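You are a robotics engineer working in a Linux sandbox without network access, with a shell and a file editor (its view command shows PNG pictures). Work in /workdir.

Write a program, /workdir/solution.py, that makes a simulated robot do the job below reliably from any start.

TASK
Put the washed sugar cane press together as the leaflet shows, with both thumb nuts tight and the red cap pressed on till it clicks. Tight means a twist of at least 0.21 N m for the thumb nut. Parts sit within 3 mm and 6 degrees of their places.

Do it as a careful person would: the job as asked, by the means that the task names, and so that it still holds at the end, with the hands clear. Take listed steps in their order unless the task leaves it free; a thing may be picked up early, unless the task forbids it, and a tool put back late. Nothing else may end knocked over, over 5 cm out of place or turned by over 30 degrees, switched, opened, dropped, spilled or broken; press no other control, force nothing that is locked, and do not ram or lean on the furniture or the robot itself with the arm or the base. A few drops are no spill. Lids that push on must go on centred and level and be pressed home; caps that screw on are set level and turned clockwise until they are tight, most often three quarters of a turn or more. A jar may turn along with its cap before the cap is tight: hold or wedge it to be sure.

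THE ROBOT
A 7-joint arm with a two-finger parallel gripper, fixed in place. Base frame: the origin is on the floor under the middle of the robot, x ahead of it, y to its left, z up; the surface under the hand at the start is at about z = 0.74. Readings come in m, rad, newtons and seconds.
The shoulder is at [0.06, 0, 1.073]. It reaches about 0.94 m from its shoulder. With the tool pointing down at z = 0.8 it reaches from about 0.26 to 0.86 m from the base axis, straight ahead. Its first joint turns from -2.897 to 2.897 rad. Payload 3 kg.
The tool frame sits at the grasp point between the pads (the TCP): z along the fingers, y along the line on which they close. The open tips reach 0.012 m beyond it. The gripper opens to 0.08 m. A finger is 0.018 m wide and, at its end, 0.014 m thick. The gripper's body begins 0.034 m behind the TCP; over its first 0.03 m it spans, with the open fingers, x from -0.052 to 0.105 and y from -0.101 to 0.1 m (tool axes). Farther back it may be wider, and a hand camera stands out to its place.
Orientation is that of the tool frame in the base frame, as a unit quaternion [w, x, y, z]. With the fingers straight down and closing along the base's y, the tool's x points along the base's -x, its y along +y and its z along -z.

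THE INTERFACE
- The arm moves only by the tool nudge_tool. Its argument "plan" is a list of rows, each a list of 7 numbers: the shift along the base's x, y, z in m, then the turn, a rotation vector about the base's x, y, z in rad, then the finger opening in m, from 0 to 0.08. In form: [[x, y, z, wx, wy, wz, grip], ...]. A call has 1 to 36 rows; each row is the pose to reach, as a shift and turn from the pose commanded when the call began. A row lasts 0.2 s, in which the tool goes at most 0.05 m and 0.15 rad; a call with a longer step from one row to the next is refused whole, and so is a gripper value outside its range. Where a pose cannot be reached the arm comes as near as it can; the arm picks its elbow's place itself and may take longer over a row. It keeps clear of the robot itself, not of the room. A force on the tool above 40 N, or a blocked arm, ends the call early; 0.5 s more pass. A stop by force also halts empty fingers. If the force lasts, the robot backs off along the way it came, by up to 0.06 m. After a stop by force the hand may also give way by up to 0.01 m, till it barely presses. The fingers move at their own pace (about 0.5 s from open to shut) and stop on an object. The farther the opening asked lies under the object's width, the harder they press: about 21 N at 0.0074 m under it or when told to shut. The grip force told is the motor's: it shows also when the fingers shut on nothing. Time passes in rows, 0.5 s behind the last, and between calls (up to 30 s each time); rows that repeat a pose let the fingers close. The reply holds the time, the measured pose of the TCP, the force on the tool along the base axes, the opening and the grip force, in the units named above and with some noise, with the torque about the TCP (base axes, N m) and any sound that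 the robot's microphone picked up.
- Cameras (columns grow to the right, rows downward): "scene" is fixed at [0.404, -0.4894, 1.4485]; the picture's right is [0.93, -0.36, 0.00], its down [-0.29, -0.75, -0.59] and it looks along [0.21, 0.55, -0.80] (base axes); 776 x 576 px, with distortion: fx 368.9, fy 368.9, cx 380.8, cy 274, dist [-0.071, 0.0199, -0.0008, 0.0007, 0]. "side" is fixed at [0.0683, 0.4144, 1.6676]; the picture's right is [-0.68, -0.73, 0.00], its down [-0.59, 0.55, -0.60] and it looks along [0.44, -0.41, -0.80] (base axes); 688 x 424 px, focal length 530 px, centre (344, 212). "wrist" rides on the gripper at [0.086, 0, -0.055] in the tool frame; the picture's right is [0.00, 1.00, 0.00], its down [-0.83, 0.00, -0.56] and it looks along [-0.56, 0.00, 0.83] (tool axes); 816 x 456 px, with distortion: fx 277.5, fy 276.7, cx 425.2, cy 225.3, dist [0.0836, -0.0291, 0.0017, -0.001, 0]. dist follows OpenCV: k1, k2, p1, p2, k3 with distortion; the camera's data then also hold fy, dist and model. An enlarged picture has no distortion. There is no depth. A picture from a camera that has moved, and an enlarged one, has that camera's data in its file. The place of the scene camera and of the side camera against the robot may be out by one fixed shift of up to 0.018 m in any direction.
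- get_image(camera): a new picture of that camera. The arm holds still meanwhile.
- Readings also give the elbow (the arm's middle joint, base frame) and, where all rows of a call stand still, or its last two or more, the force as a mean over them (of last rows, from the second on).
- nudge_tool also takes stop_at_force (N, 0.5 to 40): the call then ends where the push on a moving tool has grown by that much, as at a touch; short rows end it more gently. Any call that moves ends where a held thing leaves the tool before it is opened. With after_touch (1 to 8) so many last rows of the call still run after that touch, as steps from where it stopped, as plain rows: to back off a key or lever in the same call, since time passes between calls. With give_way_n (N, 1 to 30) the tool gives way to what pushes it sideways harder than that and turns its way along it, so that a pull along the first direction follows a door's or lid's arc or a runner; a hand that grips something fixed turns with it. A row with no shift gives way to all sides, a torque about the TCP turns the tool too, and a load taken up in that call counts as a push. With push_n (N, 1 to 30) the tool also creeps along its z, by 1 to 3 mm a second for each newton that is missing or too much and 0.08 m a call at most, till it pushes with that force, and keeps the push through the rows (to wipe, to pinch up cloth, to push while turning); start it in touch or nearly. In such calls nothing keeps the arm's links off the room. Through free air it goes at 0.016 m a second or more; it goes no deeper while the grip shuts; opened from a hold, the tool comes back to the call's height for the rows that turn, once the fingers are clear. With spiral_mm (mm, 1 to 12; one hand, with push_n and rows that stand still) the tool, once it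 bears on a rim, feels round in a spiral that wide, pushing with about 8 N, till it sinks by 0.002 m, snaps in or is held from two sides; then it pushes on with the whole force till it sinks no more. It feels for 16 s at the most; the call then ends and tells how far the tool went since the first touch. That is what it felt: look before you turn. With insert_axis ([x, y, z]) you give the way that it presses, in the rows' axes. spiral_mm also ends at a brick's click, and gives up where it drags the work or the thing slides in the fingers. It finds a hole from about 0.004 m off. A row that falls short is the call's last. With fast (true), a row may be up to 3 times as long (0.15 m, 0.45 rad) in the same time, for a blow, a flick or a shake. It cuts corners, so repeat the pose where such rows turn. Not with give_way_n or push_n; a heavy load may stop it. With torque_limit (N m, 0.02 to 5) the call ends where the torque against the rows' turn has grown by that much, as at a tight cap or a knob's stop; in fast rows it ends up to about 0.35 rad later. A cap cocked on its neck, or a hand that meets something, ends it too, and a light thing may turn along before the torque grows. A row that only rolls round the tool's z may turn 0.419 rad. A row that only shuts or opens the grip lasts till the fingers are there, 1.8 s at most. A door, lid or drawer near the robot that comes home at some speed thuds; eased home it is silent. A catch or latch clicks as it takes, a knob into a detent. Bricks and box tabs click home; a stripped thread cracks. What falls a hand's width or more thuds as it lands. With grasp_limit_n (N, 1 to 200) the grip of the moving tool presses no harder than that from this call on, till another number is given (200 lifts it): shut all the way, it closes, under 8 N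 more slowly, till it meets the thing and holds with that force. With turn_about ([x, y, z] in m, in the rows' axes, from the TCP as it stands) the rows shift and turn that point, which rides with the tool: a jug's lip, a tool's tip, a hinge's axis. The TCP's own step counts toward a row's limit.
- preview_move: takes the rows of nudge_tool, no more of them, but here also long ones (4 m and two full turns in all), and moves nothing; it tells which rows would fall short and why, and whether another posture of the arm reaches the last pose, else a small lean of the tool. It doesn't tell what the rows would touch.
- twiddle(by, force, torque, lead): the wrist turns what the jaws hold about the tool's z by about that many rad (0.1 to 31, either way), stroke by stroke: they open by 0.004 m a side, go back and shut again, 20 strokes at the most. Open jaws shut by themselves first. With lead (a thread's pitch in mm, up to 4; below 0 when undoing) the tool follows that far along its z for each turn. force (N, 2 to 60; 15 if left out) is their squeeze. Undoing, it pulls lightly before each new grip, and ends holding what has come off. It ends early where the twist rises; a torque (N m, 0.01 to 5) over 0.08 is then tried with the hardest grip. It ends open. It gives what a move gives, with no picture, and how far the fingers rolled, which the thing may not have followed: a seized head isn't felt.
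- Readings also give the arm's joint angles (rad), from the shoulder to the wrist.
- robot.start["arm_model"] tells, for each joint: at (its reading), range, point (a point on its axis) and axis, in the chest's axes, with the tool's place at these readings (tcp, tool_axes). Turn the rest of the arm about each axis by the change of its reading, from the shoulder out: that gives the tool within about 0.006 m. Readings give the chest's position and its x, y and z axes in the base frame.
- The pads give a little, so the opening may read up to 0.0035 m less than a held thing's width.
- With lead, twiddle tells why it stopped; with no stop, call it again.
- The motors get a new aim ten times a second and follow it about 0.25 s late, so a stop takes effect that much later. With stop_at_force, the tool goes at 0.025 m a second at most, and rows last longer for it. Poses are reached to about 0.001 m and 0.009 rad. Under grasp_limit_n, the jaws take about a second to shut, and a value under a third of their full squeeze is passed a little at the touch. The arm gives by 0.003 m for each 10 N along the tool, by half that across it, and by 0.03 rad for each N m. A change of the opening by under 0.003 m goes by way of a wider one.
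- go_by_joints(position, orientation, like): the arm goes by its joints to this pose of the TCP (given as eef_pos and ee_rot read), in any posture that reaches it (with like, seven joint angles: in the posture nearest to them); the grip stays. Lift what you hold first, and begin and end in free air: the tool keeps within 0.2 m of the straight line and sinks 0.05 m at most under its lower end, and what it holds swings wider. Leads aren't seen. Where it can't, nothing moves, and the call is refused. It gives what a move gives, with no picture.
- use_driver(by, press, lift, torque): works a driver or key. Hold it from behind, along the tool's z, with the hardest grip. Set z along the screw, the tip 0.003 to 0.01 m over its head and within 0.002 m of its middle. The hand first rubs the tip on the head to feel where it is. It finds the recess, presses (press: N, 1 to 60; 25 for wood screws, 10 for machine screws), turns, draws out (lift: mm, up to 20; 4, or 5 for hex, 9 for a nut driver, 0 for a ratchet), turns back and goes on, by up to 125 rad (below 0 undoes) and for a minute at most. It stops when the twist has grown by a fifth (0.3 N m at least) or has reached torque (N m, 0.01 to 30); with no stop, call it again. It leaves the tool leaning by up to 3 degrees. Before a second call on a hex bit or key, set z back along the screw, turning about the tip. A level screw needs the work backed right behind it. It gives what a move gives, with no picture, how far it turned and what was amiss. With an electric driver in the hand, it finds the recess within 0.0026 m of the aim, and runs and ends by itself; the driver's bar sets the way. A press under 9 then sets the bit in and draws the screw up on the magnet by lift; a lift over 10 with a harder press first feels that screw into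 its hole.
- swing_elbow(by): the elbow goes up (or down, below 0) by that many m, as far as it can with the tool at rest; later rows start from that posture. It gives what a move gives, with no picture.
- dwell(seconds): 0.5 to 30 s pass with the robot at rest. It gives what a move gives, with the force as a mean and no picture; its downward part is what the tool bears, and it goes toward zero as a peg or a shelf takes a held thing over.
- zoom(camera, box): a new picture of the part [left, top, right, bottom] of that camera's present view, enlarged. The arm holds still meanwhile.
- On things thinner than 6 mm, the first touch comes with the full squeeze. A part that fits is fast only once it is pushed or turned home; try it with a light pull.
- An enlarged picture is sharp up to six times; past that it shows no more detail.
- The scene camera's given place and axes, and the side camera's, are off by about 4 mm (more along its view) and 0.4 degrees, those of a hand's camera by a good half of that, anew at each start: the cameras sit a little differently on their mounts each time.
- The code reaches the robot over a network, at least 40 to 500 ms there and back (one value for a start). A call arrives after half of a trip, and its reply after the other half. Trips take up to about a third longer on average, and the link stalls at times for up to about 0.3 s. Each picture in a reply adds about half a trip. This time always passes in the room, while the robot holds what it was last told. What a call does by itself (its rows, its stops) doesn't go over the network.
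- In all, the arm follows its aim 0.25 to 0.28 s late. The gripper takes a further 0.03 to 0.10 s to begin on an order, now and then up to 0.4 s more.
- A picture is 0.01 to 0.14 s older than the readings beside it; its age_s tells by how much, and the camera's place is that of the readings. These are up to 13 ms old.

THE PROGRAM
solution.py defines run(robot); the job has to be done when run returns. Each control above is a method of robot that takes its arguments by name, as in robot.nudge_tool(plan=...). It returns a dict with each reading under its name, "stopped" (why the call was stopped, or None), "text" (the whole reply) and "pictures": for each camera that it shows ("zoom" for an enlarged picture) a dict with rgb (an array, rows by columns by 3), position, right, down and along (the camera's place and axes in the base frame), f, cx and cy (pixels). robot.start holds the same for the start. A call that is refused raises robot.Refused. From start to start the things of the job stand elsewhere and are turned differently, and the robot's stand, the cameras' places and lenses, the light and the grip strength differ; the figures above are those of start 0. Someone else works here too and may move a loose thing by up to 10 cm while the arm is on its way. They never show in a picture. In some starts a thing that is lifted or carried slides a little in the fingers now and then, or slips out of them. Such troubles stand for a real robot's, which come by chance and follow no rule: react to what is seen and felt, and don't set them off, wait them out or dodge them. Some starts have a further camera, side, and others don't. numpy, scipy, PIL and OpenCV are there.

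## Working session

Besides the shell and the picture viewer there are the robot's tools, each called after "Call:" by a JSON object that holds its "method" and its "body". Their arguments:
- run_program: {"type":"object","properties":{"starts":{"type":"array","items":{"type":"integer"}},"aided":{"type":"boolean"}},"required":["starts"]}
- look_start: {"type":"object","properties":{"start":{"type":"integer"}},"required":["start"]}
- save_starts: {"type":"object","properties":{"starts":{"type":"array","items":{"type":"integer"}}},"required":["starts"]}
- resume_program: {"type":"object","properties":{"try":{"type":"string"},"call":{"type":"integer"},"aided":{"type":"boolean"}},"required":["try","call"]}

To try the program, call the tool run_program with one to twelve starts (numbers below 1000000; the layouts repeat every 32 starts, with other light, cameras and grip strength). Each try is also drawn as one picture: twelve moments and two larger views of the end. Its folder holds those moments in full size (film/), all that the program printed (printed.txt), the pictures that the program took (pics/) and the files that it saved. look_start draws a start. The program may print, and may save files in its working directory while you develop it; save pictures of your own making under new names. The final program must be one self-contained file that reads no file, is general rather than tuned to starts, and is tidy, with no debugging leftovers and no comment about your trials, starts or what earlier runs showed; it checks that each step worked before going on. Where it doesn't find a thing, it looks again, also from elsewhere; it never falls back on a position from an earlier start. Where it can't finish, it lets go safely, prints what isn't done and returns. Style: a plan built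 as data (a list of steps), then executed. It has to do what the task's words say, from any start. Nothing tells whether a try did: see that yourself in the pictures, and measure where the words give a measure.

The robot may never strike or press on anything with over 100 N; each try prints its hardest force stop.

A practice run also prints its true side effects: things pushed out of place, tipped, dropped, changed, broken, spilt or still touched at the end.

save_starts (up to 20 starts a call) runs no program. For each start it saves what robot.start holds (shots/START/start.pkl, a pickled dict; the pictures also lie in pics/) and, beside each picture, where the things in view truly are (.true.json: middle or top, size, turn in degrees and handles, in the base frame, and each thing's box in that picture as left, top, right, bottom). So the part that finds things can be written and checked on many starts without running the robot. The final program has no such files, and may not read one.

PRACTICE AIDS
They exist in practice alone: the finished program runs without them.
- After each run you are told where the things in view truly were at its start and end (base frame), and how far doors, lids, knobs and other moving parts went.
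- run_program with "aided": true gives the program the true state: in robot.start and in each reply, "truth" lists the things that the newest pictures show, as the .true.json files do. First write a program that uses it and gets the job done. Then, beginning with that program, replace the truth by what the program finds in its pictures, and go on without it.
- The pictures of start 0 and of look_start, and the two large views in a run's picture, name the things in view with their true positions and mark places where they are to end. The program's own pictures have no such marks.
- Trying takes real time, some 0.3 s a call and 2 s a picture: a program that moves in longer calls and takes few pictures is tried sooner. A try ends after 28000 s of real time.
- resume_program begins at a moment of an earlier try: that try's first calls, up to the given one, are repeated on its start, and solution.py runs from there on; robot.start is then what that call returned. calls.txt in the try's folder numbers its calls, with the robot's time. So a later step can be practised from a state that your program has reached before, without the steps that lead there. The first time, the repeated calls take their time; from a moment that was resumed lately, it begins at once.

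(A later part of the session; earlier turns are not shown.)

```bash
cd /workdir && cat src/p1_geometry.py
```

```text
"""Put the sugar cane press together as its leaflet shows.

The job is the list PLAN. Every part is found with the hand camera, measured again in the
fingers, set in its seat under force control and checked there before the next one is taken.

Lengths are in mm and angles in rad; z counts from the table top. A pose is a 4 x 4 matrix.
"""
from collections import Counter
from contextlib import contextmanager, suppress
from dataclasses import dataclass, field
from functools import cached_property, reduce
from itertools import islice, product

import cv2
import numpy as np
from numpy.linalg import inv, norm
from scipy.spatial import KDTree
from scipy.spatial.transform import Rotation

DEG = np.pi / 180
TABLE = np.array([0.0, 0.0, 740.0])
SHOULDER = np.array([60.0, 0.0, 333.0])


class Trouble(Exception):
    """A step went wrong in a way that another attempt may mend."""


# ---------------------------------------------------------------- poses

def pose(place=(0, 0, 0), axes=None):
    matrix = np.eye(4)
    matrix[:3, 3] = place
    if axes is not None:
        matrix[:3, :3] = axes
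    return matrix


def shift(x=0.0, y=0.0, z=0.0):
    return pose((x, y, z))


def turn(x=0.0, y=0.0, z=0.0):
    return pose(axes=cv2.Rodrigues(np.array([x, y, z], float))[0])


def twist(six):
    return shift(*six[:3]) @ turn(*six[3:])


def upright(x, y, yaw=0.0, z=0.0):
    return shift(x, y, z) @ turn(z=yaw)


def carry(matrix, points):
    """The points, moved by one pose or by each of a stack of poses."""
    return points @ np.swapaxes(matrix[..., :3, :3], -1, -2) + matrix[..., None, :3, 3]


def turn_between(start, end):
    return Rotation.from_matrix(end[:3, :3] @ start[:3, :3].T).as_rotvec()


def heading(vector):
    return np.arctan2(vector[1], vector[0])


def wrap(angle, period=2 * np.pi):
    return (angle + period / 2) % period - period / 2


def tilt(matrix):
    return np.arccos(np.clip(matrix[2, 2], -1, 1))


def apart(one, other):
    """The distance of two poses in plan view."""
    return norm(one[:2, 3] - other[:2, 3])


def unit(vectors):
    return vectors / (norm(vectors, axis=-1, keepdims=True) + 1e-12)


# ---------------------------------------------------------------- shapes

def line(start, end, step=1.5):
    """Points along an edge, each followed by the edge's direction."""
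    start, end = np.array(start, float), np.array(end, float)
    count = max(1, round(norm(end - start) / step))
    points = start + np.outer((np.arange(count) + 0.5) / count, end - start)
    return np.hstack([points, np.tile(unit(end - start), (count, 1))])


def loop(corners, z, step=1.5):
    corners = [(x, y, z) for x, y in corners]
    return np.vstack([line(a, b, step) for a, b in zip(corners, corners[1:] + corners[:1])])


def ring(radius, z, x=0.0, y=0.0):
    angle = np.linspace(0, 2 * np.pi, int(np.clip(4 * radius, 24, 72)), endpoint=False)
    cos, sin = np.cos(angle), np.sin(angle)
    return np.column_stack([x + radius * cos, y + radius * sin, z + 0 * cos, -sin, cos, 0 * cos])


def rectangle(x0, x1, y0, y1):
    return [(x0, y0), (x1, y0), (x1, y1), (x0, y1)]


def hexagon(flats, phase=0.0):
    angles = phase + np.arange(6) * 60 * DEG
    return [(flats / 3 ** 0.5 * np.cos(a), flats / 3 ** 0.5 * np.sin(a)) for a in angles]


def teeth(flank, z):
    """The flanks and tips of the twelve teeth of a gear, from the corners of one flank."""
    corners = [(x, y, z) for x, y in flank] + [(x, -y, z) for x, y in flank[::-1]]
    tooth = np.vstack([line(a, b, 2) for a, b in zip(corners, corners[1:])])
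    return np.vstack([(tooth.reshape(-1, 3) @ turn(z=k * 30 * DEG)[:3, :3]).reshape(-1, 6)
                      for k in range(12)])


def rod(radius, bottom, top, x=0.0, y=0.0):
    """A solid is (x, y, half length, half width, rounding radius, bottom, top)."""
    return (x, y, 0, 0, radius, bottom, top)


def slab(x0, x1, y0, y1, bottom, top):
    return ((x0 + x1) / 2, (y0 + y1) / 2, (x1 - x0) / 2, (y1 - y0) / 2, 0, bottom, top)


def beside(solid, x, y):
    """How far points lie outside a solid's outline in plan view (below 0: inside)."""
    u, v = abs(x - solid[0]) - solid[2], abs(y - solid[1]) - solid[3]
    return np.hypot(np.maximum(u, 0), np.maximum(v, 0)) + np.minimum(np.maximum(u, v), 0) - solid[4]


def outside(solid, points):
    """How far points lie outside a solid (below 0: inside)."""
    u = beside(solid, points[..., 0], points[..., 1])
    v = np.maximum(solid[5] - points[..., 2], points[..., 2] - solid[6])
    return np.hypot(np.maximum(u, 0), np.maximum(v, 0)) + np.minimum(np.maximum(u, v), 0)


def surface(solid):
    """Points spread over a solid's faces."""
    x, y, long, wide, radius, bottom, top = solid
    step = max(4.5, max(long, wide) / 14)
    axes = [np.linspace(-half, half, int(2 * half / step) + 2)
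            for half in (long + radius, wide + radius, (top - bottom) / 2)]
    cube = np.stack(np.meshgrid(*axes, indexing="ij"), axis=-1)
    shell = np.ones(cube.shape[:3], bool)
    shell[1:-1, 1:-1, 1:-1] = False
    points = cube[shell]
    if radius:
        points[:, :2] = unit(points[:, :2]) * abs(points[:, :2]).max(axis=1, keepdims=True)
    return points + (x, y, (top + bottom) / 2)


def hidden(points, eye, solids, skin):
    """Which points the solids, made thinner by skin, hide from the eye."""
    steps = np.cumsum(np.linspace(0.8, 6, 24))
    rays = points[:, None] + unit(eye - points)[:, None] * steps[:, None]
    covered = np.zeros(len(points), bool)
    for solid in solids:
        level = (rays[..., 2] > solid[5] + skin / 3) & (rays[..., 2] < solid[6] - skin)
        covered |= (level & (beside(solid, rays[..., 0], rays[..., 1]) < -skin)).any(axis=1)
    return covered


@dataclass
class Shape:
    """What a kind of thing looks like, how much room it takes and how it is gripped."""
    solids: list
    edges: list = field(default_factory=list)
    smooth: tuple = ()        # the solids whose round sides show as outlines
    period: float = 0.0       # the turn after which it looks the same; 0 if it is round
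    swing: float = np.pi      # how far it may be turned against the press
    tint: str = "steel"
    level: float = 10.0       # the height at which it shows that tint best
    rests: tuple = (np.eye(4),)               # the usual ways for it to lie on the table, upright first
    topple: float = 180.0     # how far from these it may come to lie after a fall, in degrees
    steady: float = 15.0      # the tilt from which it still falls back on its foot, in degrees
    stations: tuple = ()      # where it is gripped: the grasp point and the width there, the usual one first
    spins: tuple = tuple(range(0, 360, 10))   # the hand's headings that suit it, in degrees

    @cached_property
    def height(self):
        return max(solid[6] for solid in self.solids)

    @cached_property
    def cloud(self):
        return np.vstack([surface(solid) for solid in self.solids])

    @cached_property
    def middle(self):
        return (self.cloud.min(axis=0) + self.cloud.max(axis=0)) / 2

    @cached_property
    def size(self):
        return norm(self.cloud - self.middle, axis=1).max()

    @cached_property
    def core(self):
        """The part of it that a close look takes in."""
        return self.cloud[abs(self.cloud[:, 0]) < 45]

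    def outline(self, eye):
        """The edges in sight of an eye, all in the thing's own frame."""
        found = list(self.edges)
        for x, y, _, _, radius, bottom, top in (self.solids[i] for i in self.smooth):
            away = eye[:2] - (x, y)
            if norm(away) > 2 * radius:
                for side in (1, -1):
                    angle = heading(away) + side * np.arccos(radius / norm(away))
                    foot = (x + radius * np.cos(angle), y + radius * np.sin(angle))
                    found.append(line((*foot, bottom + 1), (*foot, top - 1)))
        found = np.vstack(found)
        return found[~hidden(found[:, :3], eye, self.solids, 1.1)]


def block(long, wide, high, **more):
    corners = rectangle(-long / 2, long / 2, -wide / 2, wide / 2)
    edges = [loop(corners, 0, 8), loop(corners, high, 8), *(line((*at, 0), (*at, high), 8) for at in corners)]
    return Shape([slab(-long / 2, long / 2, -wide / 2, wide / 2, 0, high)], edges, period=180 * DEG, **more)


def fingers(opening):
    """The hand is described in the tool's frame."""
    half = opening / 2
    return [slab(-wide, wide, *sorted((side * half, side * (half + thick))), back, tip) for side in (1, -1)
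            for wide, thick, back, tip in ((9, 14, -5, 12), (9.5, 16.5, -9, -5), (10, 19.5, -14, -9), (10.5, 26, -34, -14))]


MOUNT = pose((85.65, 0, -54.55), np.array([[0, 1, 0], [-0.8269, 0, -0.5623], [-0.5623, 0, 0.8269]]).T)
PALM = [slab(-23, 23, -102, 101, -50, -34), slab(-32, 32, -103, 103, -105, -50), slab(-52, -30, -19, 19, -97, -42),
        slab(66, 112, -15, 15, -86, -45), slab(30, 66, -15, 15, -105, -66), rod(52, -250, -105)]


def hex_shaft(top):
    return [loop(hexagon(9.0), top, 0.8), loop(hexagon(11.0), top - 1, 0.8),
            *(line((x, y, 87), (x, y, top - 2), 2) for x, y in hexagon(11.0))]


FRONT, LEFT, RIGHT = (-16.1, 0.0), (16.3, 36.0), (16.3, -36.0)
SOCKETS = (FRONT, LEFT, RIGHT)
POSTS = ((0.0, 88.0), (0.0, -88.0))
DRAIN = (-70.0, 0.0)
TRAY = (-99.5, 48.5, -109.5, 109.5)
ROLLER_SOLIDS = [rod(7, 0, 18.5), rod(22.3, 18.5, 73.5), rod(7, 73.5, 85.5)]
ROLLER_EDGES = [ring(6.5, 0.5), ring(22, 19), ring(21.8, 73.3)]
BARREL = ((0, 0, 48, 45), (0, 0, 65, 45), (0, 0, 32, 45))
ROLLER_RESTS = (np.eye(4), shift(-46, 0, 22.3) @ turn(y=90 * DEG))

SHAPES = {
    "press": Shape(
        [slab(*TRAY, 0, 40), rod(23, 40, 51, *DRAIN), slab(-124, -99, -6, 6, 0, 38),
         *(slab(x - 2.5, x + 2.5, *TRAY[2:], 40, 47) for x in (-97, 46)),
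         *(slab(*TRAY[:2], y - 2.5, y + 2.5, 40, 47) for y in (-107, 107)),
         slab(-90, -66, -129, 129, 0, 9), slab(16, 40, -129, 129, 0, 9),
         *(rod(16, 40, 56, *at) for at in SOCKETS), *(rod(8, 40, 121, *at) for at in POSTS),
         *(rod(4, 121, 142.5, *at) for at in POSTS)],
        [*(ring(radius, 56.5, *at) for at in SOCKETS for radius in (11.2, 15.0)),
         ring(18.3, 51.5, *DRAIN), ring(21.9, 51.5, *DRAIN)], period=360 * DEG),
    "leaflet": Shape(
        [slab(0, 306, -210, 210, -4, 0)], [loop(rectangle(0, 306, -210, 210), 0, 8)],
        period=360 * DEG, swing=36 * DEG, level=0, rests=(turn(y=-60 * DEG),)),
    "carton": block(130, 200, 170, tint="gold", level=0),
    "holder": block(70, 240, 21, tint="gold", level=18),
    "strainer": Shape(
        [rod(17, 0, 9), rod(20.9, 9, 22.3)], [ring(20.9, 22.3), ring(19.65, 22.3), ring(20.9, 9), ring(17, 0)],
        smooth=(0, 1), level=18, stations=((0, 0, 24.5, 42), (0, 0, 17, 42))),
    "bushing": Shape(
        [rod(9.8, 0, 14), rod(14, 14, 22)],
        [ring(14, 22), ring(8.25, 22), ring(14, 14), ring(9.8, 1), ring(7.25, 0)],
        smooth=(0, 1), tint="gold", level=17, stations=((0, 0, 27.5, 28), (0, 0, 17, 28))),
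    "short roller": Shape(
        [*ROLLER_SOLIDS, rod(6.2, 85.5, 107)], [*ROLLER_EDGES, ring(5.3, 106.6)], smooth=(0, 1, 2, 3),
        level=70, rests=ROLLER_RESTS, steady=0, stations=((0, 0, 99, 11), *BARREL)),
    "long roller": Shape(
        [*ROLLER_SOLIDS, rod(6.2, 85.5, 115), rod(4, 115, 125)], [*ROLLER_EDGES, ring(3.5, 124.6)],
        smooth=(0, 1, 2, 3, 4), level=70, rests=ROLLER_RESTS, steady=0, stations=((0, 0, 102, 11), *BARREL)),
    "short shaft": Shape([rod(6.2, 85.5, 107)], hex_shaft(107), period=60 * DEG),
    "long shaft": Shape([rod(6.2, 85.5, 115), rod(4.6, 115, 125)],
                        [*hex_shaft(115), ring(3.5, 124.6)], period=60 * DEG),
    "plate": Shape(
        [slab(-29, 29, -105, 105, 0, 12)],
        [loop(rectangle(-29, 29, -105, 105), 12, 4), *(ring(7.62, 12, *at) for at in SOCKETS),
         *(ring(4.72, 12, *at) for at in POSTS)],
        period=360 * DEG, tint="green", topple=26, steady=0,
        stations=tuple((0, y, 17, 58) for y in (0, 15, -15, 30, -30)), spins=(90, 270)),
    "nut": Shape(
        [rod(14, 0, 12)], [ring(13.35, 12), ring(14.05, 11.2), ring(4.35, 12), ring(13.9, 0.5)],
        smooth=(0,), tint="gold", topple=90, stations=((0, 0, 14, 28), (0, 0, 6, 28))),
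    "gear": Shape(
        [rod(27.3, 0, 14)],
        [teeth([(19, 2.4), (22.7, 2.2), (26.9, 0.85)], 13.3), teeth([(19, 1.6), (22.7, 1.4), (25.9, 0.3)], 14),
         loop(hexagon(11.7), 13, 1), loop(hexagon(13.7), 14, 1)],
        period=30 * DEG, tint="dark", topple=70, stations=((0, 0, 14, 53),), spins=tuple(range(15, 360, 30))),
    "crank": Shape(
        [rod(14, 0, 14), slab(12, 104, -8, 8, 0, 8), rod(11, 8, 62, x=96)],
        [ring(13.45, 14), ring(14.25, 13.2), loop(hexagon(11.9, 30 * DEG), 13, 1), loop(hexagon(13.9, 30 * DEG), 14, 1),
         line((16, 8, 7.5), (84, 8, 7.5), 2), line((16, -8, 7.5), (84, -8, 7.5), 2)],
        smooth=(2,), period=360 * DEG, tint="green", topple=20, steady=10,
        rests=(np.eye(4), shift(z=14) @ turn(x=90 * DEG), shift(z=14) @ turn(x=-90 * DEG)),
        stations=((0, 0, 14, 28), (96, 0, 45, 21)), spins=(0, 10, -10, 20, -20, 160, 200, 90, 270)),
    "cap": Shape(
        [rod(11.9, 0, 16.3)], [ring(8.9, 16.3), ring(11.9, 13.3), ring(11.9, 0), ring(4, 0)],
        smooth=(0,), tint="red", stations=((0, 0, 14, 24), (0, 0, 8, 24))),
}


@dataclass(eq=False)
class Thing:
    kind: str
    place: np.ndarray
    fixed: bool = False       # the press, and every part once it sits in its seat
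    measured: bool = False    # seen from near by since it last moved

    @property
    def shape(self):
        return SHAPES[self.kind]

    @property
    def cloud(self):
        return carry(self.place, self.shape.cloud)

    @property
    def middle(self):
        return carry(self.place, self.shape.middle[None])[0]

    def distance(self, points):
        local = carry(inv(self.place), points)
        return np.min([outside(solid, local) for solid in self.shape.solids], axis=0)
```

```bash
cd /workdir && cat src/p5_plan.py
```

```text
# ---------------------------------------------------------------- planning motions

CRUISE = 146.0    # the grasp point's height at which empty fingers pass over all loose parts
MARGIN = 18.0     # kept round the hand and its load on the way
STEEPEST = 52 * DEG
STRAIGHT = (0.0,)
ANY_LEAN = np.array([*range(-45, 50, 5), *range(50, 311, 10)]) * DEG
ON_SIDE = (90, -90, 102, -102)


@dataclass
class Grip:
    tool: np.ndarray          # the tool's pose in the part's frame
    width: float              # 0 for shut fingers that only push
    opening: float
    cost: float = 0.0


@dataclass
class Move:
    thing: Thing
    grip: Grip
    place: np.ndarray = None  # where the thing is to be left; None if it is kept for its seat


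def above(place, height):
    return shift(z=height) @ place


def hover(tool):
    return above(tool, max(CRUISE - tool[2, 3], 60))


def clears_table(tool, opening):
    return tilt(tool @ DOWN) < STEEPEST and lowest(fingers(opening), tool) > 1 and lowest(PALM, tool) > 4


def leavings(shape, grip, opening, tilts):
    """The poses in which a grip can leave a thing on the table, tilted so about the closing line."""
    for angle in tilts:
        rest = turn(y=angle * DEG) @ turn(z=90 * DEG - heading(grip[:3, 1]))
        rest = above(rest, -lowest(shape.solids, rest))
        if clears_table(rest @ grip, opening):
            yield rest


def limbs(tool):
    """Balls along the wrist, the forearm and the link round the wrist's left side: middles and radii."""
    middle = wrist(tool)
    along, length = unit(middle - SHOULDER), min(norm(middle - SHOULDER), 719)
    part = (327 ** 2 - 393 ** 2 + length ** 2) / (2 * length)
    elbow = SHOULDER + part * along + np.sqrt(max(327 ** 2 - part ** 2, 0)) * unit((0, 0, 1) - along * along[2])
    hub = middle + 80 * unit(np.cross(turn(z=azimuth(tool))[:3, 0], tool[:3, 2]))
    balls = [np.linspace(tool[:3, 3] - 207 * tool[:3, 2], middle, 3), np.linspace(middle, elbow, 8),
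             np.linspace(hub, (middle + elbow) / 2, 4)]
    return np.vstack(balls), np.repeat((62, 46), (11, 4))


class Room:
    """The things that the hand has to keep clear of, and the poses at which it has come to grief."""

    def __init__(self, things, shunned=()):
        self.things, self.shunned = things, shunned
        self.cloud = np.vstack([thing.cloud for thing in things])
        self.tree = KDTree(self.cloud[::3])

    def without(self, thing):
        return Room([other for other in self.things if other is not thing], self.shunned)

    def near(self, solids, place):
        """How near these solids, set at a place, come to any thing, up to 30 mm."""
        x, y, z = carry(inv(place), self.cloud[self.cloud[:, 2] > lowest(solids, place) - 30]).T
        nearest = 30.0
        for solid in solids:
            close = (z > solid[5] - nearest) & (z < solid[6] + nearest) \
                & (abs(x - solid[0]) < solid[2] + solid[4] + nearest) & (abs(y - solid[1]) < solid[3] + solid[4] + nearest)
            nearest = outside(solid, np.column_stack([x[close], y[close], z[close]])).min(initial=nearest)
            if nearest < 0:
                break
        return nearest

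    def clearance(self, tool, opening):
        balls, radii = limbs(tool)
        arm = np.min(np.minimum(self.tree.query(balls, distance_upper_bound=100)[0], balls[:, 2]) - radii)
        return min(self.near(PALM + fingers(opening), tool), arm)

    def admits(self, tool, opening):
        """The clearance of a hand that comes straight down to a pose; below 0 if it cannot."""
        if not clears_table(tool, opening) or not all(reachable(above(tool, up)) for up in (0, 60, 120)) \
                or any(apart(tool, bad) < 12 and norm(turn_between(tool, bad)) < 12 * DEG for bad in self.shunned):
            return -1.0
        room = 30.0
        for up in (0, 12, 30, 60, 95):
            if room > 0:
                room = min(room, self.clearance(above(tool, up), opening))
        return room

    def raised(self, tool, opening, load=None, floor=0.0):
        """The pose, lifted until the hand and its load are clear. load is (shape, pose in the tool)."""
        while tool[2, 3] < 450:
            room = min(self.clearance(tool, opening), lowest(PALM + fingers(opening), tool) + 6)
            if load:
                solids, place = load[0].solids, tool @ load[1]
                room = min(room, self.near(solids, place), lowest(solids, place) + 6)
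            if (lack := max(MARGIN - room, floor - tool[2, 3])) <= 0:
                break
            tool = above(tool, max(lack, 6))
        return tool

    def route(self, start, end, opening, load=None, floor=0.0):
        """Poses from start to end that rise no more than needed."""
        path = [self.raised(tool, opening, load, floor) for tool in (start, *between(start, end))]
        heights, steps = np.array([tool[2, 3] for tool in path]), np.arange(len(path))
        heights = (heights - 22 * np.maximum(abs(steps - steps[:, None]) - 1, 0)).max(axis=1)
        path = [within_reach(above(tool, height - tool[2, 3])) for tool, height in zip(path, heights)]
        return [path[0], *path, path[-1], end, end]

    def grips(self, thing, leans, serves=lambda grip: True, enough=6):
        """The ways to grip a thing where it lies, the best first; leans count from its own axis."""
        shape, straight, choices = thing.shape, len(leans) == 1, []
        for lean, spin in product(leans, shape.spins):
            axes = turn(z=spin * DEG) @ turn(y=-lean) @ DOWN
            slant, askew = tilt(thing.place @ axes @ DOWN), abs((thing.place @ axes)[2, 1])
            for index, (x, y, z, width) in enumerate(shape.stations if slant < STEEPEST and askew < 0.45 else ()):
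                tool = thing.place @ shift(x, y, z) @ axes
                if reachable(tool @ shift(z=-6)) and (z == shape.stations[0][2] or not straight):
                    cost = slant / (15 * DEG) + 8 * askew + awkward(tool) + (y / 22) ** 2 + 0.2 * index
                    for back in (0,) if straight else (0, 3, 6, 9):
                        grip = shift(x, y, z) @ axes @ shift(z=-back)
                        aside, _, depth, _ = inv(grip) @ (x, y, min(z, shape.height - 4), 1)
                        if abs(aside) < 8.5 and depth < 11.8:
                            choices.append((cost + 0.15 * back + (depth / 8) ** 2 * (not straight), grip, width))
        others, itself, found = self.without(thing), Room([thing]), []
        for cost, grip, width in sorted(choices, key=lambda choice: choice[0]):
            if sum(each.cost < cost + 1.5 for each in found) >= enough:
                break
            tool = thing.place @ grip
            if not clears_table(tool, width) or not serves(grip) or others.near(PALM, tool) < 1.5 \
                    or itself.near(PALM + fingers(width + 4), tool) < 0.5:
                continue
            for play in (18, 8, 5):
                opening = min(width + play, 80)
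                if (room := others.admits(tool, opening)) > 1.5 \
                        and all(itself.near(fingers(opening), above(tool, up)) > 1 for up in (0, 10, 20)):
                    found.append(Grip(grip, width, opening, cost + 14 / room + 10 / play))
        return sorted(found, key=lambda grip: grip.cost)

    def best_place(self, places, grip, opening):
        """Of the places for a part, the one that a hand with this grip serves best."""
        def cost(place):
            return awkward(place @ grip) + 20 / max(self.admits(place @ grip, opening) + 1, 0.1)
        return min(places, key=cost)

    def parking(self, thing, grip, rest, spots, suits):
        """A free place on the table where a thing can be left by this grip and that suits the next one."""
        others = self.without(thing)
        size = norm(carry(rest, thing.shape.cloud)[:, :2], axis=1).max()
        free = np.min([other.distance(spots + (0, 0, z)) for other in others.things for z in (5, 50)], axis=0) - size
        costs = norm(spots - thing.place[:3, 3], axis=1) + 6 * np.maximum(45 - free, 0)
        for index in [index for index in np.argsort(costs) if free[index] > -0.4 * size][:200:5]:
            places = [upright(*spots[index][:2], yaw) @ rest for yaw in np.arange(0, 360, 20) * DEG]
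            places.sort(key=lambda place: awkward(place @ grip.tool))
            places = (place for place in places[:12] if others.near(thing.shape.solids, place) > 14
                      and others.admits(place @ grip.tool, grip.opening) > 8)
            for place in islice(places, 0, 6, 2):
                if suits(*others.beside(thing, come_to_rest(thing.shape, place))):
                    return place
        return None

    def beside(self, thing, place):
        """This room with such a thing at a place, and that thing."""
        moved = Thing(thing.kind, place)
        return Room([*self.things, moved], self.shunned), moved


def come_to_rest(shape, place):
    """Where a thing that is let go a little tilted comes to stand or lie."""
    axis = place[:3, 2]
    level = unit(axis * ((0, 0, 1) if abs(axis[2]) > 0.7 else (1, 1, 0)))
    place = pose(place[:3, 3], turn(*np.cross(axis, level))[:3, :3] @ place[:3, :3])
    return above(place, -lowest(shape.solids, place))


def direct(room, thing, seats, enough=3):
    """The grips along a thing's axis that also serve one of the seats, if any are given."""
    return room.grips(thing, STRAIGHT, lambda grip: not seats or any(reachable(seat @ grip) for seat in seats), enough)


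def regrips(room, thing, tilts, enough=4):
    """The grips by which a thing can be left on the table at one of these tilts."""
    return room.grips(thing, ANY_LEAN, lambda grip: any(True for _ in leavings(thing.shape, grip, 40, tilts)), enough)


def detour(room, thing, seats, spots):
    """A move that stands a thing where it can be gripped along its axis, or that lays it ready for that."""
    standing = sorted({0, thing.shape.steady, -thing.shape.steady}, key=abs)
    goals = [(standing, lambda *moved: direct(*moved, seats, 1))]
    if len(thing.shape.spins) > 12 and tilt(thing.place) > 30 * DEG:
        goals.append((ON_SIDE, lambda *moved: regrips(*moved, standing, 1)))
    for tilts, suits in goals:
        for grip in regrips(room, thing, tilts)[:4]:
            for rest in islice(leavings(thing.shape, grip.tool, grip.opening, tilts), 1):
                if (place := room.parking(thing, grip, rest, spots, suits)) is not None:
                    return Move(thing, grip, place)
    return None


def shove(room, thing, suits):
    """A move that pushes a thing along the table with shut fingers, until it suits."""
    others, cloud, moves = room.without(thing), thing.cloud, []
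    middle = (cloud.min(axis=0) + cloud.max(axis=0)) / 2
    level = thing.place[:3, 0 if tilt(thing.place) < 45 * DEG else 2]
    for quarter, askew in product(range(4), (0, 5, -5)):
        angle = heading(level) + (90 * quarter + askew) * DEG
        way = turn(z=angle)[:3, 0]
        behind = middle * (1, 1, 0) + (((cloud - middle) @ way).min() - 20) * way
        for side, lean in product((90, -90), range(-35, 36, 5)):
            tool = upright(*behind[:2], angle + side * DEG) @ turn(y=lean * DEG) @ DOWN
            tool = above(tool, 4 - lowest(fingers(0), tool))
            least = others.admits(tool, 0)
            for far in range(20, 261, 20):
                place = pose(far * way) @ thing.place
                least = min(least, others.admits(pose(far * way) @ tool, 0), others.near(thing.shape.solids, place) + 1)
                if least < 1.5:
                    break
                moves.append((far // 60, 40 / least + awkward(tool) + abs(askew) / 3, far, tool, place, angle))
    tried = set()
    for _, cost, far, tool, place, angle in sorted(moves, key=lambda move: move[:2]):
        if far >= 40 and (far, angle) not in tried and suits(*others.beside(thing, pose(-0.15 * (place - thing.place)[:3, 3]) @ place)):
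            return Move(thing, Grip(inv(thing.place) @ tool, 0, 0, cost), place)
        tried.add((far, angle))
    return None


def next_move(room, thing, seats, spots):
    """What to do next to get a thing into a grip that serves one of its seats."""
    for grip in direct(room, thing, seats):
        return Move(thing, grip)
    if move := detour(room, thing, seats, spots):
        return move
    neighbours = [other for other in room.things if other is not thing and not other.fixed and other.shape.stations
                  and other.distance(thing.cloud).min() < 110]
    blockers = [other for other in neighbours if regrips(room.without(other), thing, (0, *ON_SIDE), 1)]
    for other in [*blockers, thing, *neighbours]:
        if other is not thing:
            move = detour(room, other, [], spots[thing.distance(spots) > 115 + 2 * other.shape.size])
        elif thing.cloud[:, 2].min() < 5:
            move = shove(room, thing, lambda *moved: regrips(*moved, (0,), 1))
        if move:
            return move
    raise Trouble(f"the hand finds no way to grip the {thing.kind}")
```

```bash
cd /workdir && cat src/p6_job.py | sed -n 1,330p
```

```text
# ---------------------------------------------------------------- the job

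@dataclass
class Step:
    kind: str
    at: tuple                 # where the part's axis stands in the press
    entry: float              # the height of its foot when it first meets the press
    foot: float               # the height of its foot when it is home
    action: str = "set_in"
    phase: float = 0.0        # its turn against the press, in degrees
    every: float = 10.0       # the turn after which it fits again
    corner: float = 0.0       # where its hexagon has a corner


PLAN = [
    Step("strainer", DRAIN, 51, 41),
    Step("bushing", FRONT, 56, 42),
    Step("bushing", LEFT, 56, 42),
    Step("bushing", RIGHT, 56, 42),
    Step("short roller", LEFT, 64, 46),
    Step("short roller", RIGHT, 64, 46),
    Step("long roller", FRONT, 64, 46),
    Step("plate", (0, 0), 171, 121, every=360),
    Step("nut", POSTS[0], 142.5, 133, "screw_on"),
    Step("nut", POSTS[1], 142.5, 133, "screw_on"),
    Step("gear", FRONT, 171, 133, "key_on", phase=0, every=30),
    Step("gear", LEFT, 153, 133, "key_on", phase=21, every=30),
    Step("gear", RIGHT, 153, 133, "key_on", phase=9, every=30),
    Step("crank", FRONT, 171, 147, "key_on", phase=210, every=360, corner=30),
    Step("cap", FRONT, 171, 162, "press_on"),
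]
FURNISHINGS = ("carton", "leaflet", "holder")
NUT_TORQUE = 0.3
ATTEMPTS = 7


def sits(kind, place, seat):
    """Whether a part at this place counts as being in the seat."""
    askew = abs(wrap(heading(place[:3, 0]) - heading(seat[:3, 0]))) if SHAPES[kind].period > 1 else 0
    return norm((place - seat)[:3, 3]) < 4 and tilt(place) < 5 * DEG and askew < 6 * DEG


class Job:
    def __init__(self, robot):
        self.arm = Arm(robot)
        self.troubles = (Trouble, robot.Refused)
        self.press = None
        self.things = []
        self.surveys = 0
        self.strays = set()       # the kinds of which one got out of hand and may lie anywhere, any way up
        self.ghosts = []          # things that were seen from afar, but not from near by
        self.shunned = []         # tool poses at which taking or leaving a thing has failed
        self.held = None          # the thing in the fingers
        self.hold = np.eye(4)     # the tool's pose in that thing's frame
        self.width = 0.0          # the gap of the fingers on it

    # ------------------------------------------------------------ moving

    @property
    def room(self):
        return Room([thing for thing in self.things if thing is not self.held], self.shunned)

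    @property
    def load(self):
        """The pose of the held thing."""
        return self.arm.tool @ inv(self.hold)

    def move(self, poses, opening=None, retreat=False, **options):
        """Go through poses, minding the held thing and the arm. Gives the reason for a stop."""
        stopped = self.arm.follow(poses, opening, **options)
        if self.held and (self.arm.gap < self.width - 4 or "left the tool" in str(stopped)):
            lost, self.held = self.held, None
            self.things.remove(lost)
            self.strays.add(lost.kind)
            raise Trouble(f"the {lost.kind} slipped out of the fingers")
        if "leant on" in self.arm.reply["text"] and not retreat:
            raise Trouble("the arm touched something")
        return stopped

    def travel(self, tool, opening=None, floor=CRUISE):
        arm = self.arm
        for _ in range(3):
            if self.held:
                path = self.room.route(arm.aim, tool, arm.gap, (self.held.shape, inv(self.hold)))
            else:
                arm.unwind()
                path = self.room.route(arm.aim, tool, max(arm.gap, opening or 0), floor=floor)
            stopped = self.move(path, opening)
            if not stopped:
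                return
            if stopped != SHORT:
                break
            if arm.winding > 1.2:
                arm.unwind()
        raise Trouble(f"the arm was held up on its way ({stopped})")

    def feel_down(self, depth, force, step=1.5):
        """Lower the tool until it meets something; tells if it did."""
        rows = [above(self.arm.aim, -down) for down in np.linspace(0, depth, int(abs(depth) / step) + 2)[1:]]
        return bool(self.move(rows, stop_at_force=force))

    def rise(self):
        return self.move([within_reach(above(self.arm.aim, max(30, 210 - self.arm.aim[2, 3])))], retreat=True)

    def go_to_look(self, tools, floor=CRUISE):
        """Take the empty hand to the first of these poses that it reaches, or as near as it can get."""
        tool = self.room.raised(next(filter(reachable, tools), within_reach(tools[-1])), 80, floor=floor)
        try:
            self.travel(within_reach(tool), 80, floor)
        except Trouble:
            self.rise()

    # ------------------------------------------------------------ looking

    def find_press(self):
        """Find the press, and with it the camera's true place on the hand."""
        arm = self.arm
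        views = [View(picture) for picture in arm.reply["pictures"].values()]
        for bearing in (0, 35, 70, -35, -70, None):
            mark, place = max(map(spot_press, views), key=lambda fit: fit[0])
            log('press', mark, ps(place))  #D
            if mark > 0.5 and self.measure_press(place):
                return
            if bearing is not None:
                target = SHOULDER * (1, 1, 0) + 560 * turn(z=bearing * DEG)[:3, 0]
                self.move([within_reach(above(arm.aim, max(350 - arm.aim[2, 3], 0)))])
                self.move(between(arm.aim, viewpoint(target, bearing * DEG, 22 * DEG, 450)), 80)
                views = [arm.picture(), arm.picture("scene")]
        raise Trouble("the press is nowhere to be seen")

    def measure_press(self, place):
        self.press = Thing("press", place, fixed=True)
        self.things = [self.press]
        bed, views = carry(place, ring(70, 55, -25)[:, :3]), []
        for roll, slant, distance in ((-80, 22, 320), (-80, 26, 185), (10, 26, 185), (55, 14, 330),
                                      (100, 26, 185), (190, 26, 185)):
            tool = viewpoint(bed.mean(axis=0), azimuth(place) + roll * DEG, slant * DEG, distance)
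            self.travel(within_reach(tool), 80, floor=CRUISE if views else 280)
            views.append(self.arm.zoom(bed, 15))
        self.press.place, fix, support = calibrate(place, views)
        if support > 0.45:
            self.arm.fix = fix
        return support > 0.45

    def missing(self):
        """How many things of each kind are neither in their seats nor measured."""
        sure = Counter(thing.kind for thing in self.things if thing.fixed or thing.measured)
        return Counter([*FURNISHINGS, *(step.kind for step in PLAN)]) - sure

    def survey(self):
        """Look the whole table over afresh, each time from other places."""
        frame, views = self.press.place, []
        askew, aside = ((0, 0), (25, 50), (-25, -50))[self.surveys % 3]
        self.surveys += 1
        for x, y in (*((-130, y) for y in (-390, -130, 130, 390)), *((80, y) for y in (390, 130, -130, -390))):
            target = carry(frame, np.array([[x, y + aside, 0.0]]))[0]
            self.go_to_look([viewpoint(target, heading(frame[:3, 0]) + askew * DEG, slant * DEG, 400)
                             for slant in (10, 18, 26, 34, 42, 50, 10)], floor=280)
            views.append(self.arm.picture())
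        known = [thing for thing in self.things if thing.fixed or thing.measured]
        self.things = known + Chart(frame, BENCH, views).search(self.missing(), known + self.ghosts)
        trace_survey(self, views)  #D

    def look_round(self, points, distance, border):
        """Enlarged pictures of these points from three sides."""
        middle, views = (points.min(axis=0) + points.max(axis=0)) / 2, []
        for side in (-60, 30, 120) if self.surveys % 2 else (90, 0, -70):
            self.go_to_look([viewpoint(middle, azimuth(pose(middle)) + share * side * DEG, slant * DEG, distance)
                             for share, slant in ((1, 24), (0.7, 32), (0.5, 40), (0.3, 50), (0.3, 35))])
            views.append(self.arm.zoom(points, border))
        return views

    def search_press(self):
        """Look for stray parts that have fallen on the press or against it."""
        known = [thing for thing in self.things if thing.fixed or thing.measured]
        kinds = [kind for kind in self.missing() if kind in self.strays]
        if kinds:
            views = self.look_round(np.vstack([thing.cloud for thing in self.things if thing.fixed]), 300, 30)
        for kind in kinds:
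            bounds = np.add(TRAY, max(30, 0.6 * SHAPES[kind].size) * np.array([-1, 1, -1, 1]))
            mark, thing = Chart(self.press.place, bounds, views).hunt(kind, known + self.ghosts)
            if mark > 0.45:
                thing.measured = True
                self.things.append(thing)

    def neighbours(self, thing):
        return [other for other in self.things if other is not thing and apart(other.place, thing.place) < 200]

    def lookalikes(self, thing):
        """A thing's kind, and those that it may have been mistaken for."""
        family = next(family for family in FAMILIES if thing.kind in family)
        return [kind for kind in family if kind == thing.kind or kind in self.missing()]

    def examine(self, thing):
        """Measure a loose thing from three sides, whichever way up it lies, and make sure of its kind."""
        size = thing.shape.size
        x, y, _ = carry(inv(self.press.place), thing.middle[None])[0]
        reach = 22 + size / 4
        chart = Chart(self.press.place, (x - reach, x + reach, y - reach, y + reach),
                      self.look_round(thing.cloud, 160 + size, reach))
        others = [other for other in self.neighbours(thing) if other.fixed or norm(other.middle - thing.middle) > 30]
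        mark, found = max((chart.hunt(kind, others) for kind in self.lookalikes(thing)), key=lambda fit: fit[0])
        self.things.remove(thing)
        if mark < 0.42:
            self.ghosts.append(thing)
            raise Trouble(f"the {thing.kind} is not where it was seen")
        expected, thing.kind, thing.place, thing.measured = thing.kind, found.kind, found.place, True
        self.things.append(thing)
        if found.kind != expected:
            raise Trouble(f"what looked like a {expected} is a {found.kind}")

    def inspect(self, thing):
        """Measure a loose thing from where the hand is, and from all round if that leaves a doubt."""
        start = thing.place
        view = self.arm.zoom(thing.cloud, 14)
        pivot = upright(*thing.middle[:2], heading(start[:3, 1]))
        if tilt(start) > 60 * DEG or thing.shape.period > 1:
            yaws = np.concatenate([span(12.5, 2.5), span(12.5, 2.5) + 180])
        else:
            yaws = span(30 if thing.shape.period else 0, 2.5)
        places = grid_of(start, pivot, span(11, 1.2), span(11, 1.2), turns=[turn(z=yaw * DEG) for yaw in yaws])
        fits = {kind: best_fit(SHAPES[kind], places, [view], 1.2, (3, 3, 0, 0, 0, 0.1 * (len(yaws) > 1)),
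                               inv(start) @ pivot, screens_of(self.neighbours(thing)))
                for kind in self.lookalikes(thing)}
        place, support = fits[thing.kind]
        trace_fit('inspect', view, thing.shape, start, place, support)  #D
        log('   rivals', *['%s %.2f' % (k, f[1]) for k, f in fits.items()])  #D
        if support > max(0.62, *(rival - 0.05 for _, rival in fits.values())):
            thing.place, thing.measured = place, True
        else:
            self.examine(thing)

    def measure_hold(self):
        """Find out how the held thing has moved in the fingers; tells if it could."""
        arm, shape = self.arm, self.held.shape
        view = arm.zoom(carry(self.load, shape.core), 10)
        tool = view.reported @ inv(MOUNT)
        start, screens, spin = tool @ inv(self.hold), [(tool, fingers(arm.gap))], 0.03 * bool(shape.period)
        places = grid_of(start, tool, span(6, 1), (0,), span(8, 1), [turn(y=lean * DEG) for lean in span(12, 2)])
        place, support = best_fit(shape, places, [view], 1.0, (3, 0.3, 2, 0.005, 0.06, spin), self.hold, screens)
        trace_fit('hold', view, shape, start, place, support, tool)  #D
        if support < 0.45:
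            return False
        sideways, _, along = tool[:3, :3].T @ (place - start)[:3, 3]
        if np.ptp(shape.core, axis=0).max() < 70 and abs(sideways) < 3.5 \
                and norm(turn_between(start, place)[:2]) < 3 * DEG:
            # One picture tells a small thing's distance less well than the grasp does.
            slid = pose((along + 0.67 * sideways) * tool[:3, 2]) @ start
            place = refine(shape, slid, [view], (0, 0, 2, 0, 0, spin), (1, 0.7, 0.5), tool, screens)[0]
            log('   kept', tool[:3, :3].T @ (place - start)[:3, 3])  #D
        self.hold = inv(place) @ tool
        return True

    def measure_shaft(self, step):
        """The turn of the hexagon on a roller's shaft against the press."""
        shape = SHAPES["long shaft" if step.at == FRONT else "short shaft"]
        start = self.press.place @ upright(*step.at, z=46)
        top, fits = carry(start, shape.cloud), []
        screens = screens_of(thing for thing in self.things if thing.fixed and thing.kind == "gear")
        places = grid_of(start, start, span(1.5, 0.5), span(1.5, 0.5), span(1, 1),
                         [turn(z=yaw * DEG) for yaw in span(30, 3)])
        for facing in (0, 70, -70):
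            self.go_to_look([viewpoint(top.mean(axis=0), azimuth(start) + facing * DEG, 26 * DEG, 110)])
            view = self.arm.zoom(top, 5)
            fits.append(best_fit(shape, places, [view], 0.5, (1, 1, 1, 0, 0, 0.1), screens=screens))
            trace_fit('shaft', view, shape, start, *fits[-1])  #D
            if fits[-1][1] > 0.6:
                break
        return heading((inv(self.press.place) @ max(fits, key=lambda fit: fit[1])[0])[:3, 0])

    def check(self, thing, seat):
        """Look if a part that was let go sits in its seat."""
        shape = thing.shape
        view = self.arm.zoom(carry(seat, shape.core), 10)
        yaws = span({"gear": 30, "crank": 12}.get(thing.kind, 0), 3)
        places = grid_of(seat, seat, span(1, 1), span(1, 1), np.arange(-3, 26), [turn(z=yaw * DEG) for yaw in yaws])
        place, support = best_fit(shape, places, [view], 1.0, (0.3, 0.3, 3, 0.02, 0.02, 0.1 * bool(shape.period)),
                                  screens=screens_of(self.neighbours(thing)))
        trace_fit('check', view, shape, seat, place, support, self.press.place)  #D
        if support < 0.5 or not sits(thing.kind, place, seat):
            raise Trouble(f"the {thing.kind} does not sit in its place")
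        thing.place = place

    # ------------------------------------------------------------ taking and leaving

    def reach_down(self, thing, grip):
        """Lower the fingers beside a thing."""
        arm, tool = self.arm, thing.place @ grip.tool
        thing.measured = False
        path = between(arm.aim, above(tool, thing.cloud[:, 2].max() - lowest(fingers(grip.opening), tool) + 4))
        if self.move(path + path[-1:], grip.opening) not in (None, SHORT):
            raise Trouble(f"the hand met something over the {thing.kind}")
        arm.settle(tool, 0.8)
        if self.feel_down(arm.tool[2, 3] - tool[2, 3], 6, step=4) and arm.tool[2, 3] > tool[2, 3] + 2.5:
            raise Trouble(f"the fingers met something on their way down to the {thing.kind}")

    def pick(self, thing, grip):
        arm = self.arm
        self.reach_down(thing, grip)
        arm.grip(0)
        if abs(arm.gap + 0.5 - grip.width) > 3:
            if arm.gap > 3:
                self.strays.add(thing.kind)
            arm.grip(grip.opening)
            raise Trouble(f"the fingers did not close on the {thing.kind}")
        self.held, self.width, self.hold = thing, arm.gap, inv(thing.place) @ arm.tool
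        closing = self.hold[:3, 1]
        self.hold[:3, 3] -= closing * (closing @ (self.hold - grip.tool)[:3, 3])

    def push(self, thing, grip, place):
        arm, way = self.arm, (place - thing.place)[:3, 3]
        self.reach_down(thing, grip)
        start = arm.tool
        self.move([pose(share * way) @ arm.aim for share in np.linspace(0, 1, int(norm(way) / 5) + 2)[1:]],
                  stop_at_force=15)
        thing.place = pose((arm.tool - start)[:3, 3] * (1, 1, 0) - 6 * unit(way)) @ thing.place
        self.move([pose(-5 * unit(way)) @ arm.aim])
        self.rise()

    def poise(self, place):
        """Bring the held thing to a place, exactly."""
        self.travel(above(place, 10) @ self.hold)
        if not self.measure_hold():
            raise Trouble(f"the {self.held.kind} does not sit in the fingers as it should")
        self.move([above(place, 3) @ self.hold, place @ self.hold, place @ self.hold])
        self.arm.settle(place @ self.hold, 0.5, inv(self.hold))

    def let_go(self, play=8):
```

```bash
cd /workdir && cat src/p6_job.py | sed -n 331,560p
```

```text
        arm = self.arm
        self.held.place, self.held = self.load, None
        self.move([arm.aim] * 2, self.width + 1.5 + play, retreat=True)
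        self.move([above(arm.aim, 5), above(arm.aim, 15), above(arm.aim, 35)], retreat=True)

    def park(self, place):
        """Leave the held thing on the table."""
        thing = self.held
        self.travel(above(place, 45) @ self.hold)
        if not (sure := self.measure_hold()):
            self.strays.add(thing.kind)
        self.move([above(place, 42) @ self.hold] * 2)
        if not self.feel_down(36, 5, step=5):
            self.feel_down(14 if sure else 50, 3, step=1)
        elif sure and self.load[2, 3] > place[2, 3] + 14:
            raise Trouble(f"something lies where the {thing.kind} was to be left")
        self.let_go(12)
        thing.place = come_to_rest(thing.shape, thing.place)

    @property
    def spots(self):
        """Places on the table that may serve to leave a part at."""
        x, y = np.meshgrid(np.arange(-210, 170, 20.0), np.arange(-500, 501, 20.0))
        spots = carry(self.press.place, np.column_stack([x.ravel(), y.ravel(), 0 * x.ravel()]))
        for tool in self.shunned:
            spots = spots[norm(spots[:, :2] - tool[:2, 3], axis=1) > 70]
        return spots[abs(norm((spots - SHOULDER)[:, :2], axis=1) - 550) < 150]

    def choose(self, kind, seats):
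        """The loose part to use next: one that lies on the press, else the easiest to take."""
        loose = [thing for thing in self.things if thing.kind == kind and not thing.fixed]
        if not loose:
            self.strays.add(kind)
            raise Trouble(f"no {kind} was found")
        return min(loose, key=lambda thing: (thing.cloud[:, 2].min() < 25, not direct(self.room, thing, seats, 1),
                                             apart(thing.place, self.press.place)))

    def fetch(self, wanted, seats):
        """Get a part into the fingers by a grip that serves its seat."""
        for _ in range(16):
            if wanted.kind in self.strays and not wanted.measured:
                self.examine(wanted)
            move = next_move(self.room, wanted, seats, self.spots)
            thing, grip, place = move.thing, move.grip, move.place
            log(' grip', thing.kind, ts(thing.place @ grip.tool), grip.tool[:3, 3], grip.opening, grip.cost, place is not None and ps(place))  #D
            tool = thing.place @ grip.tool
            way = inv(self.arm.aim) @ hover(tool)
            if norm(way[:3, 3]) > 6 or norm(turn_between(np.eye(4), way)) > 6 * DEG:
                self.travel(hover(tool), grip.opening)
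            if not thing.measured:
                self.inspect(thing)
                continue
            with self.risking(tool):
                if grip.width:
                    self.pick(thing, grip)
                else:
                    self.push(thing, grip, place)
            if place is None:
                return
            if grip.width:
                with self.risking(place @ grip.tool):
                    self.park(place)
        raise Trouble(f"the {wanted.kind} could not be brought into a good grip")

    @contextmanager
    def risking(self, tool):
        """A tool pose stays shunned if the work at it ends in trouble."""
        self.shunned.append(tool)
        yield
        self.shunned.pop()

    # ------------------------------------------------------------ seating parts

    def swivel(self, angle, lift=0.0):
        """Turn the held thing about its own axis."""
        place = above(self.arm.aim, lift) @ inv(self.hold)
        shares = [*np.linspace(0, 1, int(abs(angle) / 0.06) + 2), 1]
        self.move([place @ turn(z=angle * share) @ self.hold for share in shares])

    def sink(self, goal, beyond, swivels=(), feel_round=True):
        """Lower the held thing's foot to a height, feeling for the way in where it catches."""
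        for angle in (0, *swivels):
            if angle:
                self.swivel(angle * DEG, lift=1.5)
            self.feel_down(max(self.load[2, 3] - goal + beyond, 0), 8)
            for _ in range(2 * feel_round):
                if self.load[2, 3] > goal + 2.5:
                    self.move([self.arm.aim] * 3, push_n=10, spiral_mm=3.5)
            log(' height', self.load[2, 3], goal)  #D
            if self.load[2, 3] < goal + 3.5:
                return
        raise Trouble(f"the {self.held.kind} did not go in")

    def set_in(self, step, seat):
        self.sink(step.foot, 3, swivels=(0.7, -1.4))
        self.let_go()

    def screw_on(self, step, seat):
        arm = self.arm
        self.feel_down(max(self.load[2, 3] - step.foot, 1), 5, step=1)
        log(' height', self.load[2, 3], step.foot)  #D
        roll = arm.reply["joint angles"][6]
        self.held.place, self.held = seat, None
        for _ in range(6):
            arm.call("twiddle", by=31, force=15, torque=NUT_TORQUE, lead=1.25)
            if tight := "torque asked for" in arm.reply["text"]:
                break
        arm.aim = arm.tool
        back = roll - arm.reply["joint angles"][6]
        self.move([above(arm.aim, 15), above(arm.aim, 35)], arm.gap)
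        self.move([arm.aim @ turn(z=back * share) for share in np.linspace(0, 1, 9)[1:]])
        if not tight:
            raise Trouble("the nut did not come tight")

    def key_on(self, step, seat):
        """Slip a part on its hexagon, turn it with the roller to where it belongs, and lower it home."""
        keyed = 148 if step.kind == "gear" else 152
        self.sink(keyed - 0.7, -0.7, swivels=(8, -16, 24, -32))
        if self.load[2, 3] > step.foot + 2 or step.kind == "crank":
            self.swivel(wrap(heading(seat[:3, 0]) - heading(self.load[:3, 0])), lift=0.3)
            self.sink(step.foot, 3, swivels=(10, -20, 25), feel_round=step.kind == "crank")
        self.let_go(6)

    def press_on(self, step, seat):
        arm = self.arm
        arm.sounds = ""
        self.sink(step.foot + 1.5, 2)
        for force in (22, 34):
            if not arm.heard_click:
                self.feel_down(3 + 0.4 * force, force, step=1)
        log(' height', self.load[2, 3], step.foot)  #D
        if not arm.heard_click:
            raise Trouble("the cap did not click")
        self.move([arm.tool])
        self.let_go()

    def carry_out(self, step):
        seats = [self.press.place @ upright(*step.at, (step.phase + yaw) * DEG, step.foot)
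                 for yaw in np.arange(0, 360, step.every)]
        thing = self.choose(step.kind, seats)
        if thing.measured and any(sits(step.kind, thing.place, seat) for seat in seats) \
                and {"screw_on": False, "press_on": self.arm.heard_click}.get(step.action, True):
            thing.fixed = True
            return
        shaft = self.measure_shaft(step) if step.action == "key_on" else None
        self.fetch(thing, seats)
        if apart(self.load, seats[0]) < 2.5 and tilt(self.load) < 5 * DEG and self.load[2, 3] < step.entry + 1.5:
            seat = min(seats, key=lambda seat: norm(turn_between(self.load, seat)))
        else:
            seat = self.room.best_place(seats, self.hold, self.width + 8)
            askew = 0.0 if shaft is None else wrap(shaft + step.corner * DEG - heading((inv(self.press.place) @ seat)[:3, 0]), 60 * DEG)
            log(' askew', np.degrees(askew))  #D
            self.poise(above(seat, step.entry - step.foot + 3) @ turn(z=askew))
        try:
            getattr(self, step.action)(step, seat)
            self.check(thing, seat)
        except Trouble:
            if not self.held:
                self.strays.add(step.kind)
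            raise
        thing.fixed = True

    # ------------------------------------------------------------ mending what went wrong

    def put_down(self):
        """Come up, and leave what the fingers hold on the table."""
        if self.rise() not in (None, SHORT) and self.held:
            self.strays.add(self.held.kind)
            self.let_go()
        if thing := self.held:
            thing.place = self.load
            grip, steady = Grip(self.hold, self.width, min(self.width + 14, 80)), thing.shape.steady
            for rest in leavings(thing.shape, self.hold, grip.opening, (0, steady, -steady, *ON_SIDE, 180)):
                if (place := self.room.parking(thing, grip, rest, self.spots, lambda *moved: True)) is not None:
                    with self.risking(place @ self.hold):
                        return self.park(place)
            raise Trouble(f"there is no place to leave the {thing.kind}")

    def do(self, step):
        self.ghosts, self.shunned = [], []
        for attempt in range(ATTEMPTS):
            try:
                if attempt:
                    self.put_down()
                    self.search_press()
                    self.survey()
                return self.carry_out(step)
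            except self.troubles as trouble:
                print(f"{step.kind}: {trouble}")
                log('TROUBLE', trouble)  #D
                trace_scene(self)  #D
        raise Trouble(f"the {step.kind} could not be fitted")

    def withdraw(self):
        """Leave the hand empty and clear of everything."""
        with suppress(*self.troubles):
            self.put_down()
        with suppress(*self.troubles):
            if self.held:
                self.feel_down(self.load[2, 3] + 20, 4, step=4)
                self.let_go()
        with suppress(*self.troubles):
            self.rise()


def run(robot):
    job, steps = Job(robot), list(PLAN)
    resume(job)  #D
    try:
        job.find_press()
        job.survey()
        while steps:
            skip(job, steps[0])  #D
            job.do(steps[0])
            del steps[0]
        print("The press is put together.")
    except job.troubles as trouble:
        print(f"Giving up: {trouble}. Not done: {', '.join(step.kind for step in steps)}.")
    finally:
        job.withdraw()
```

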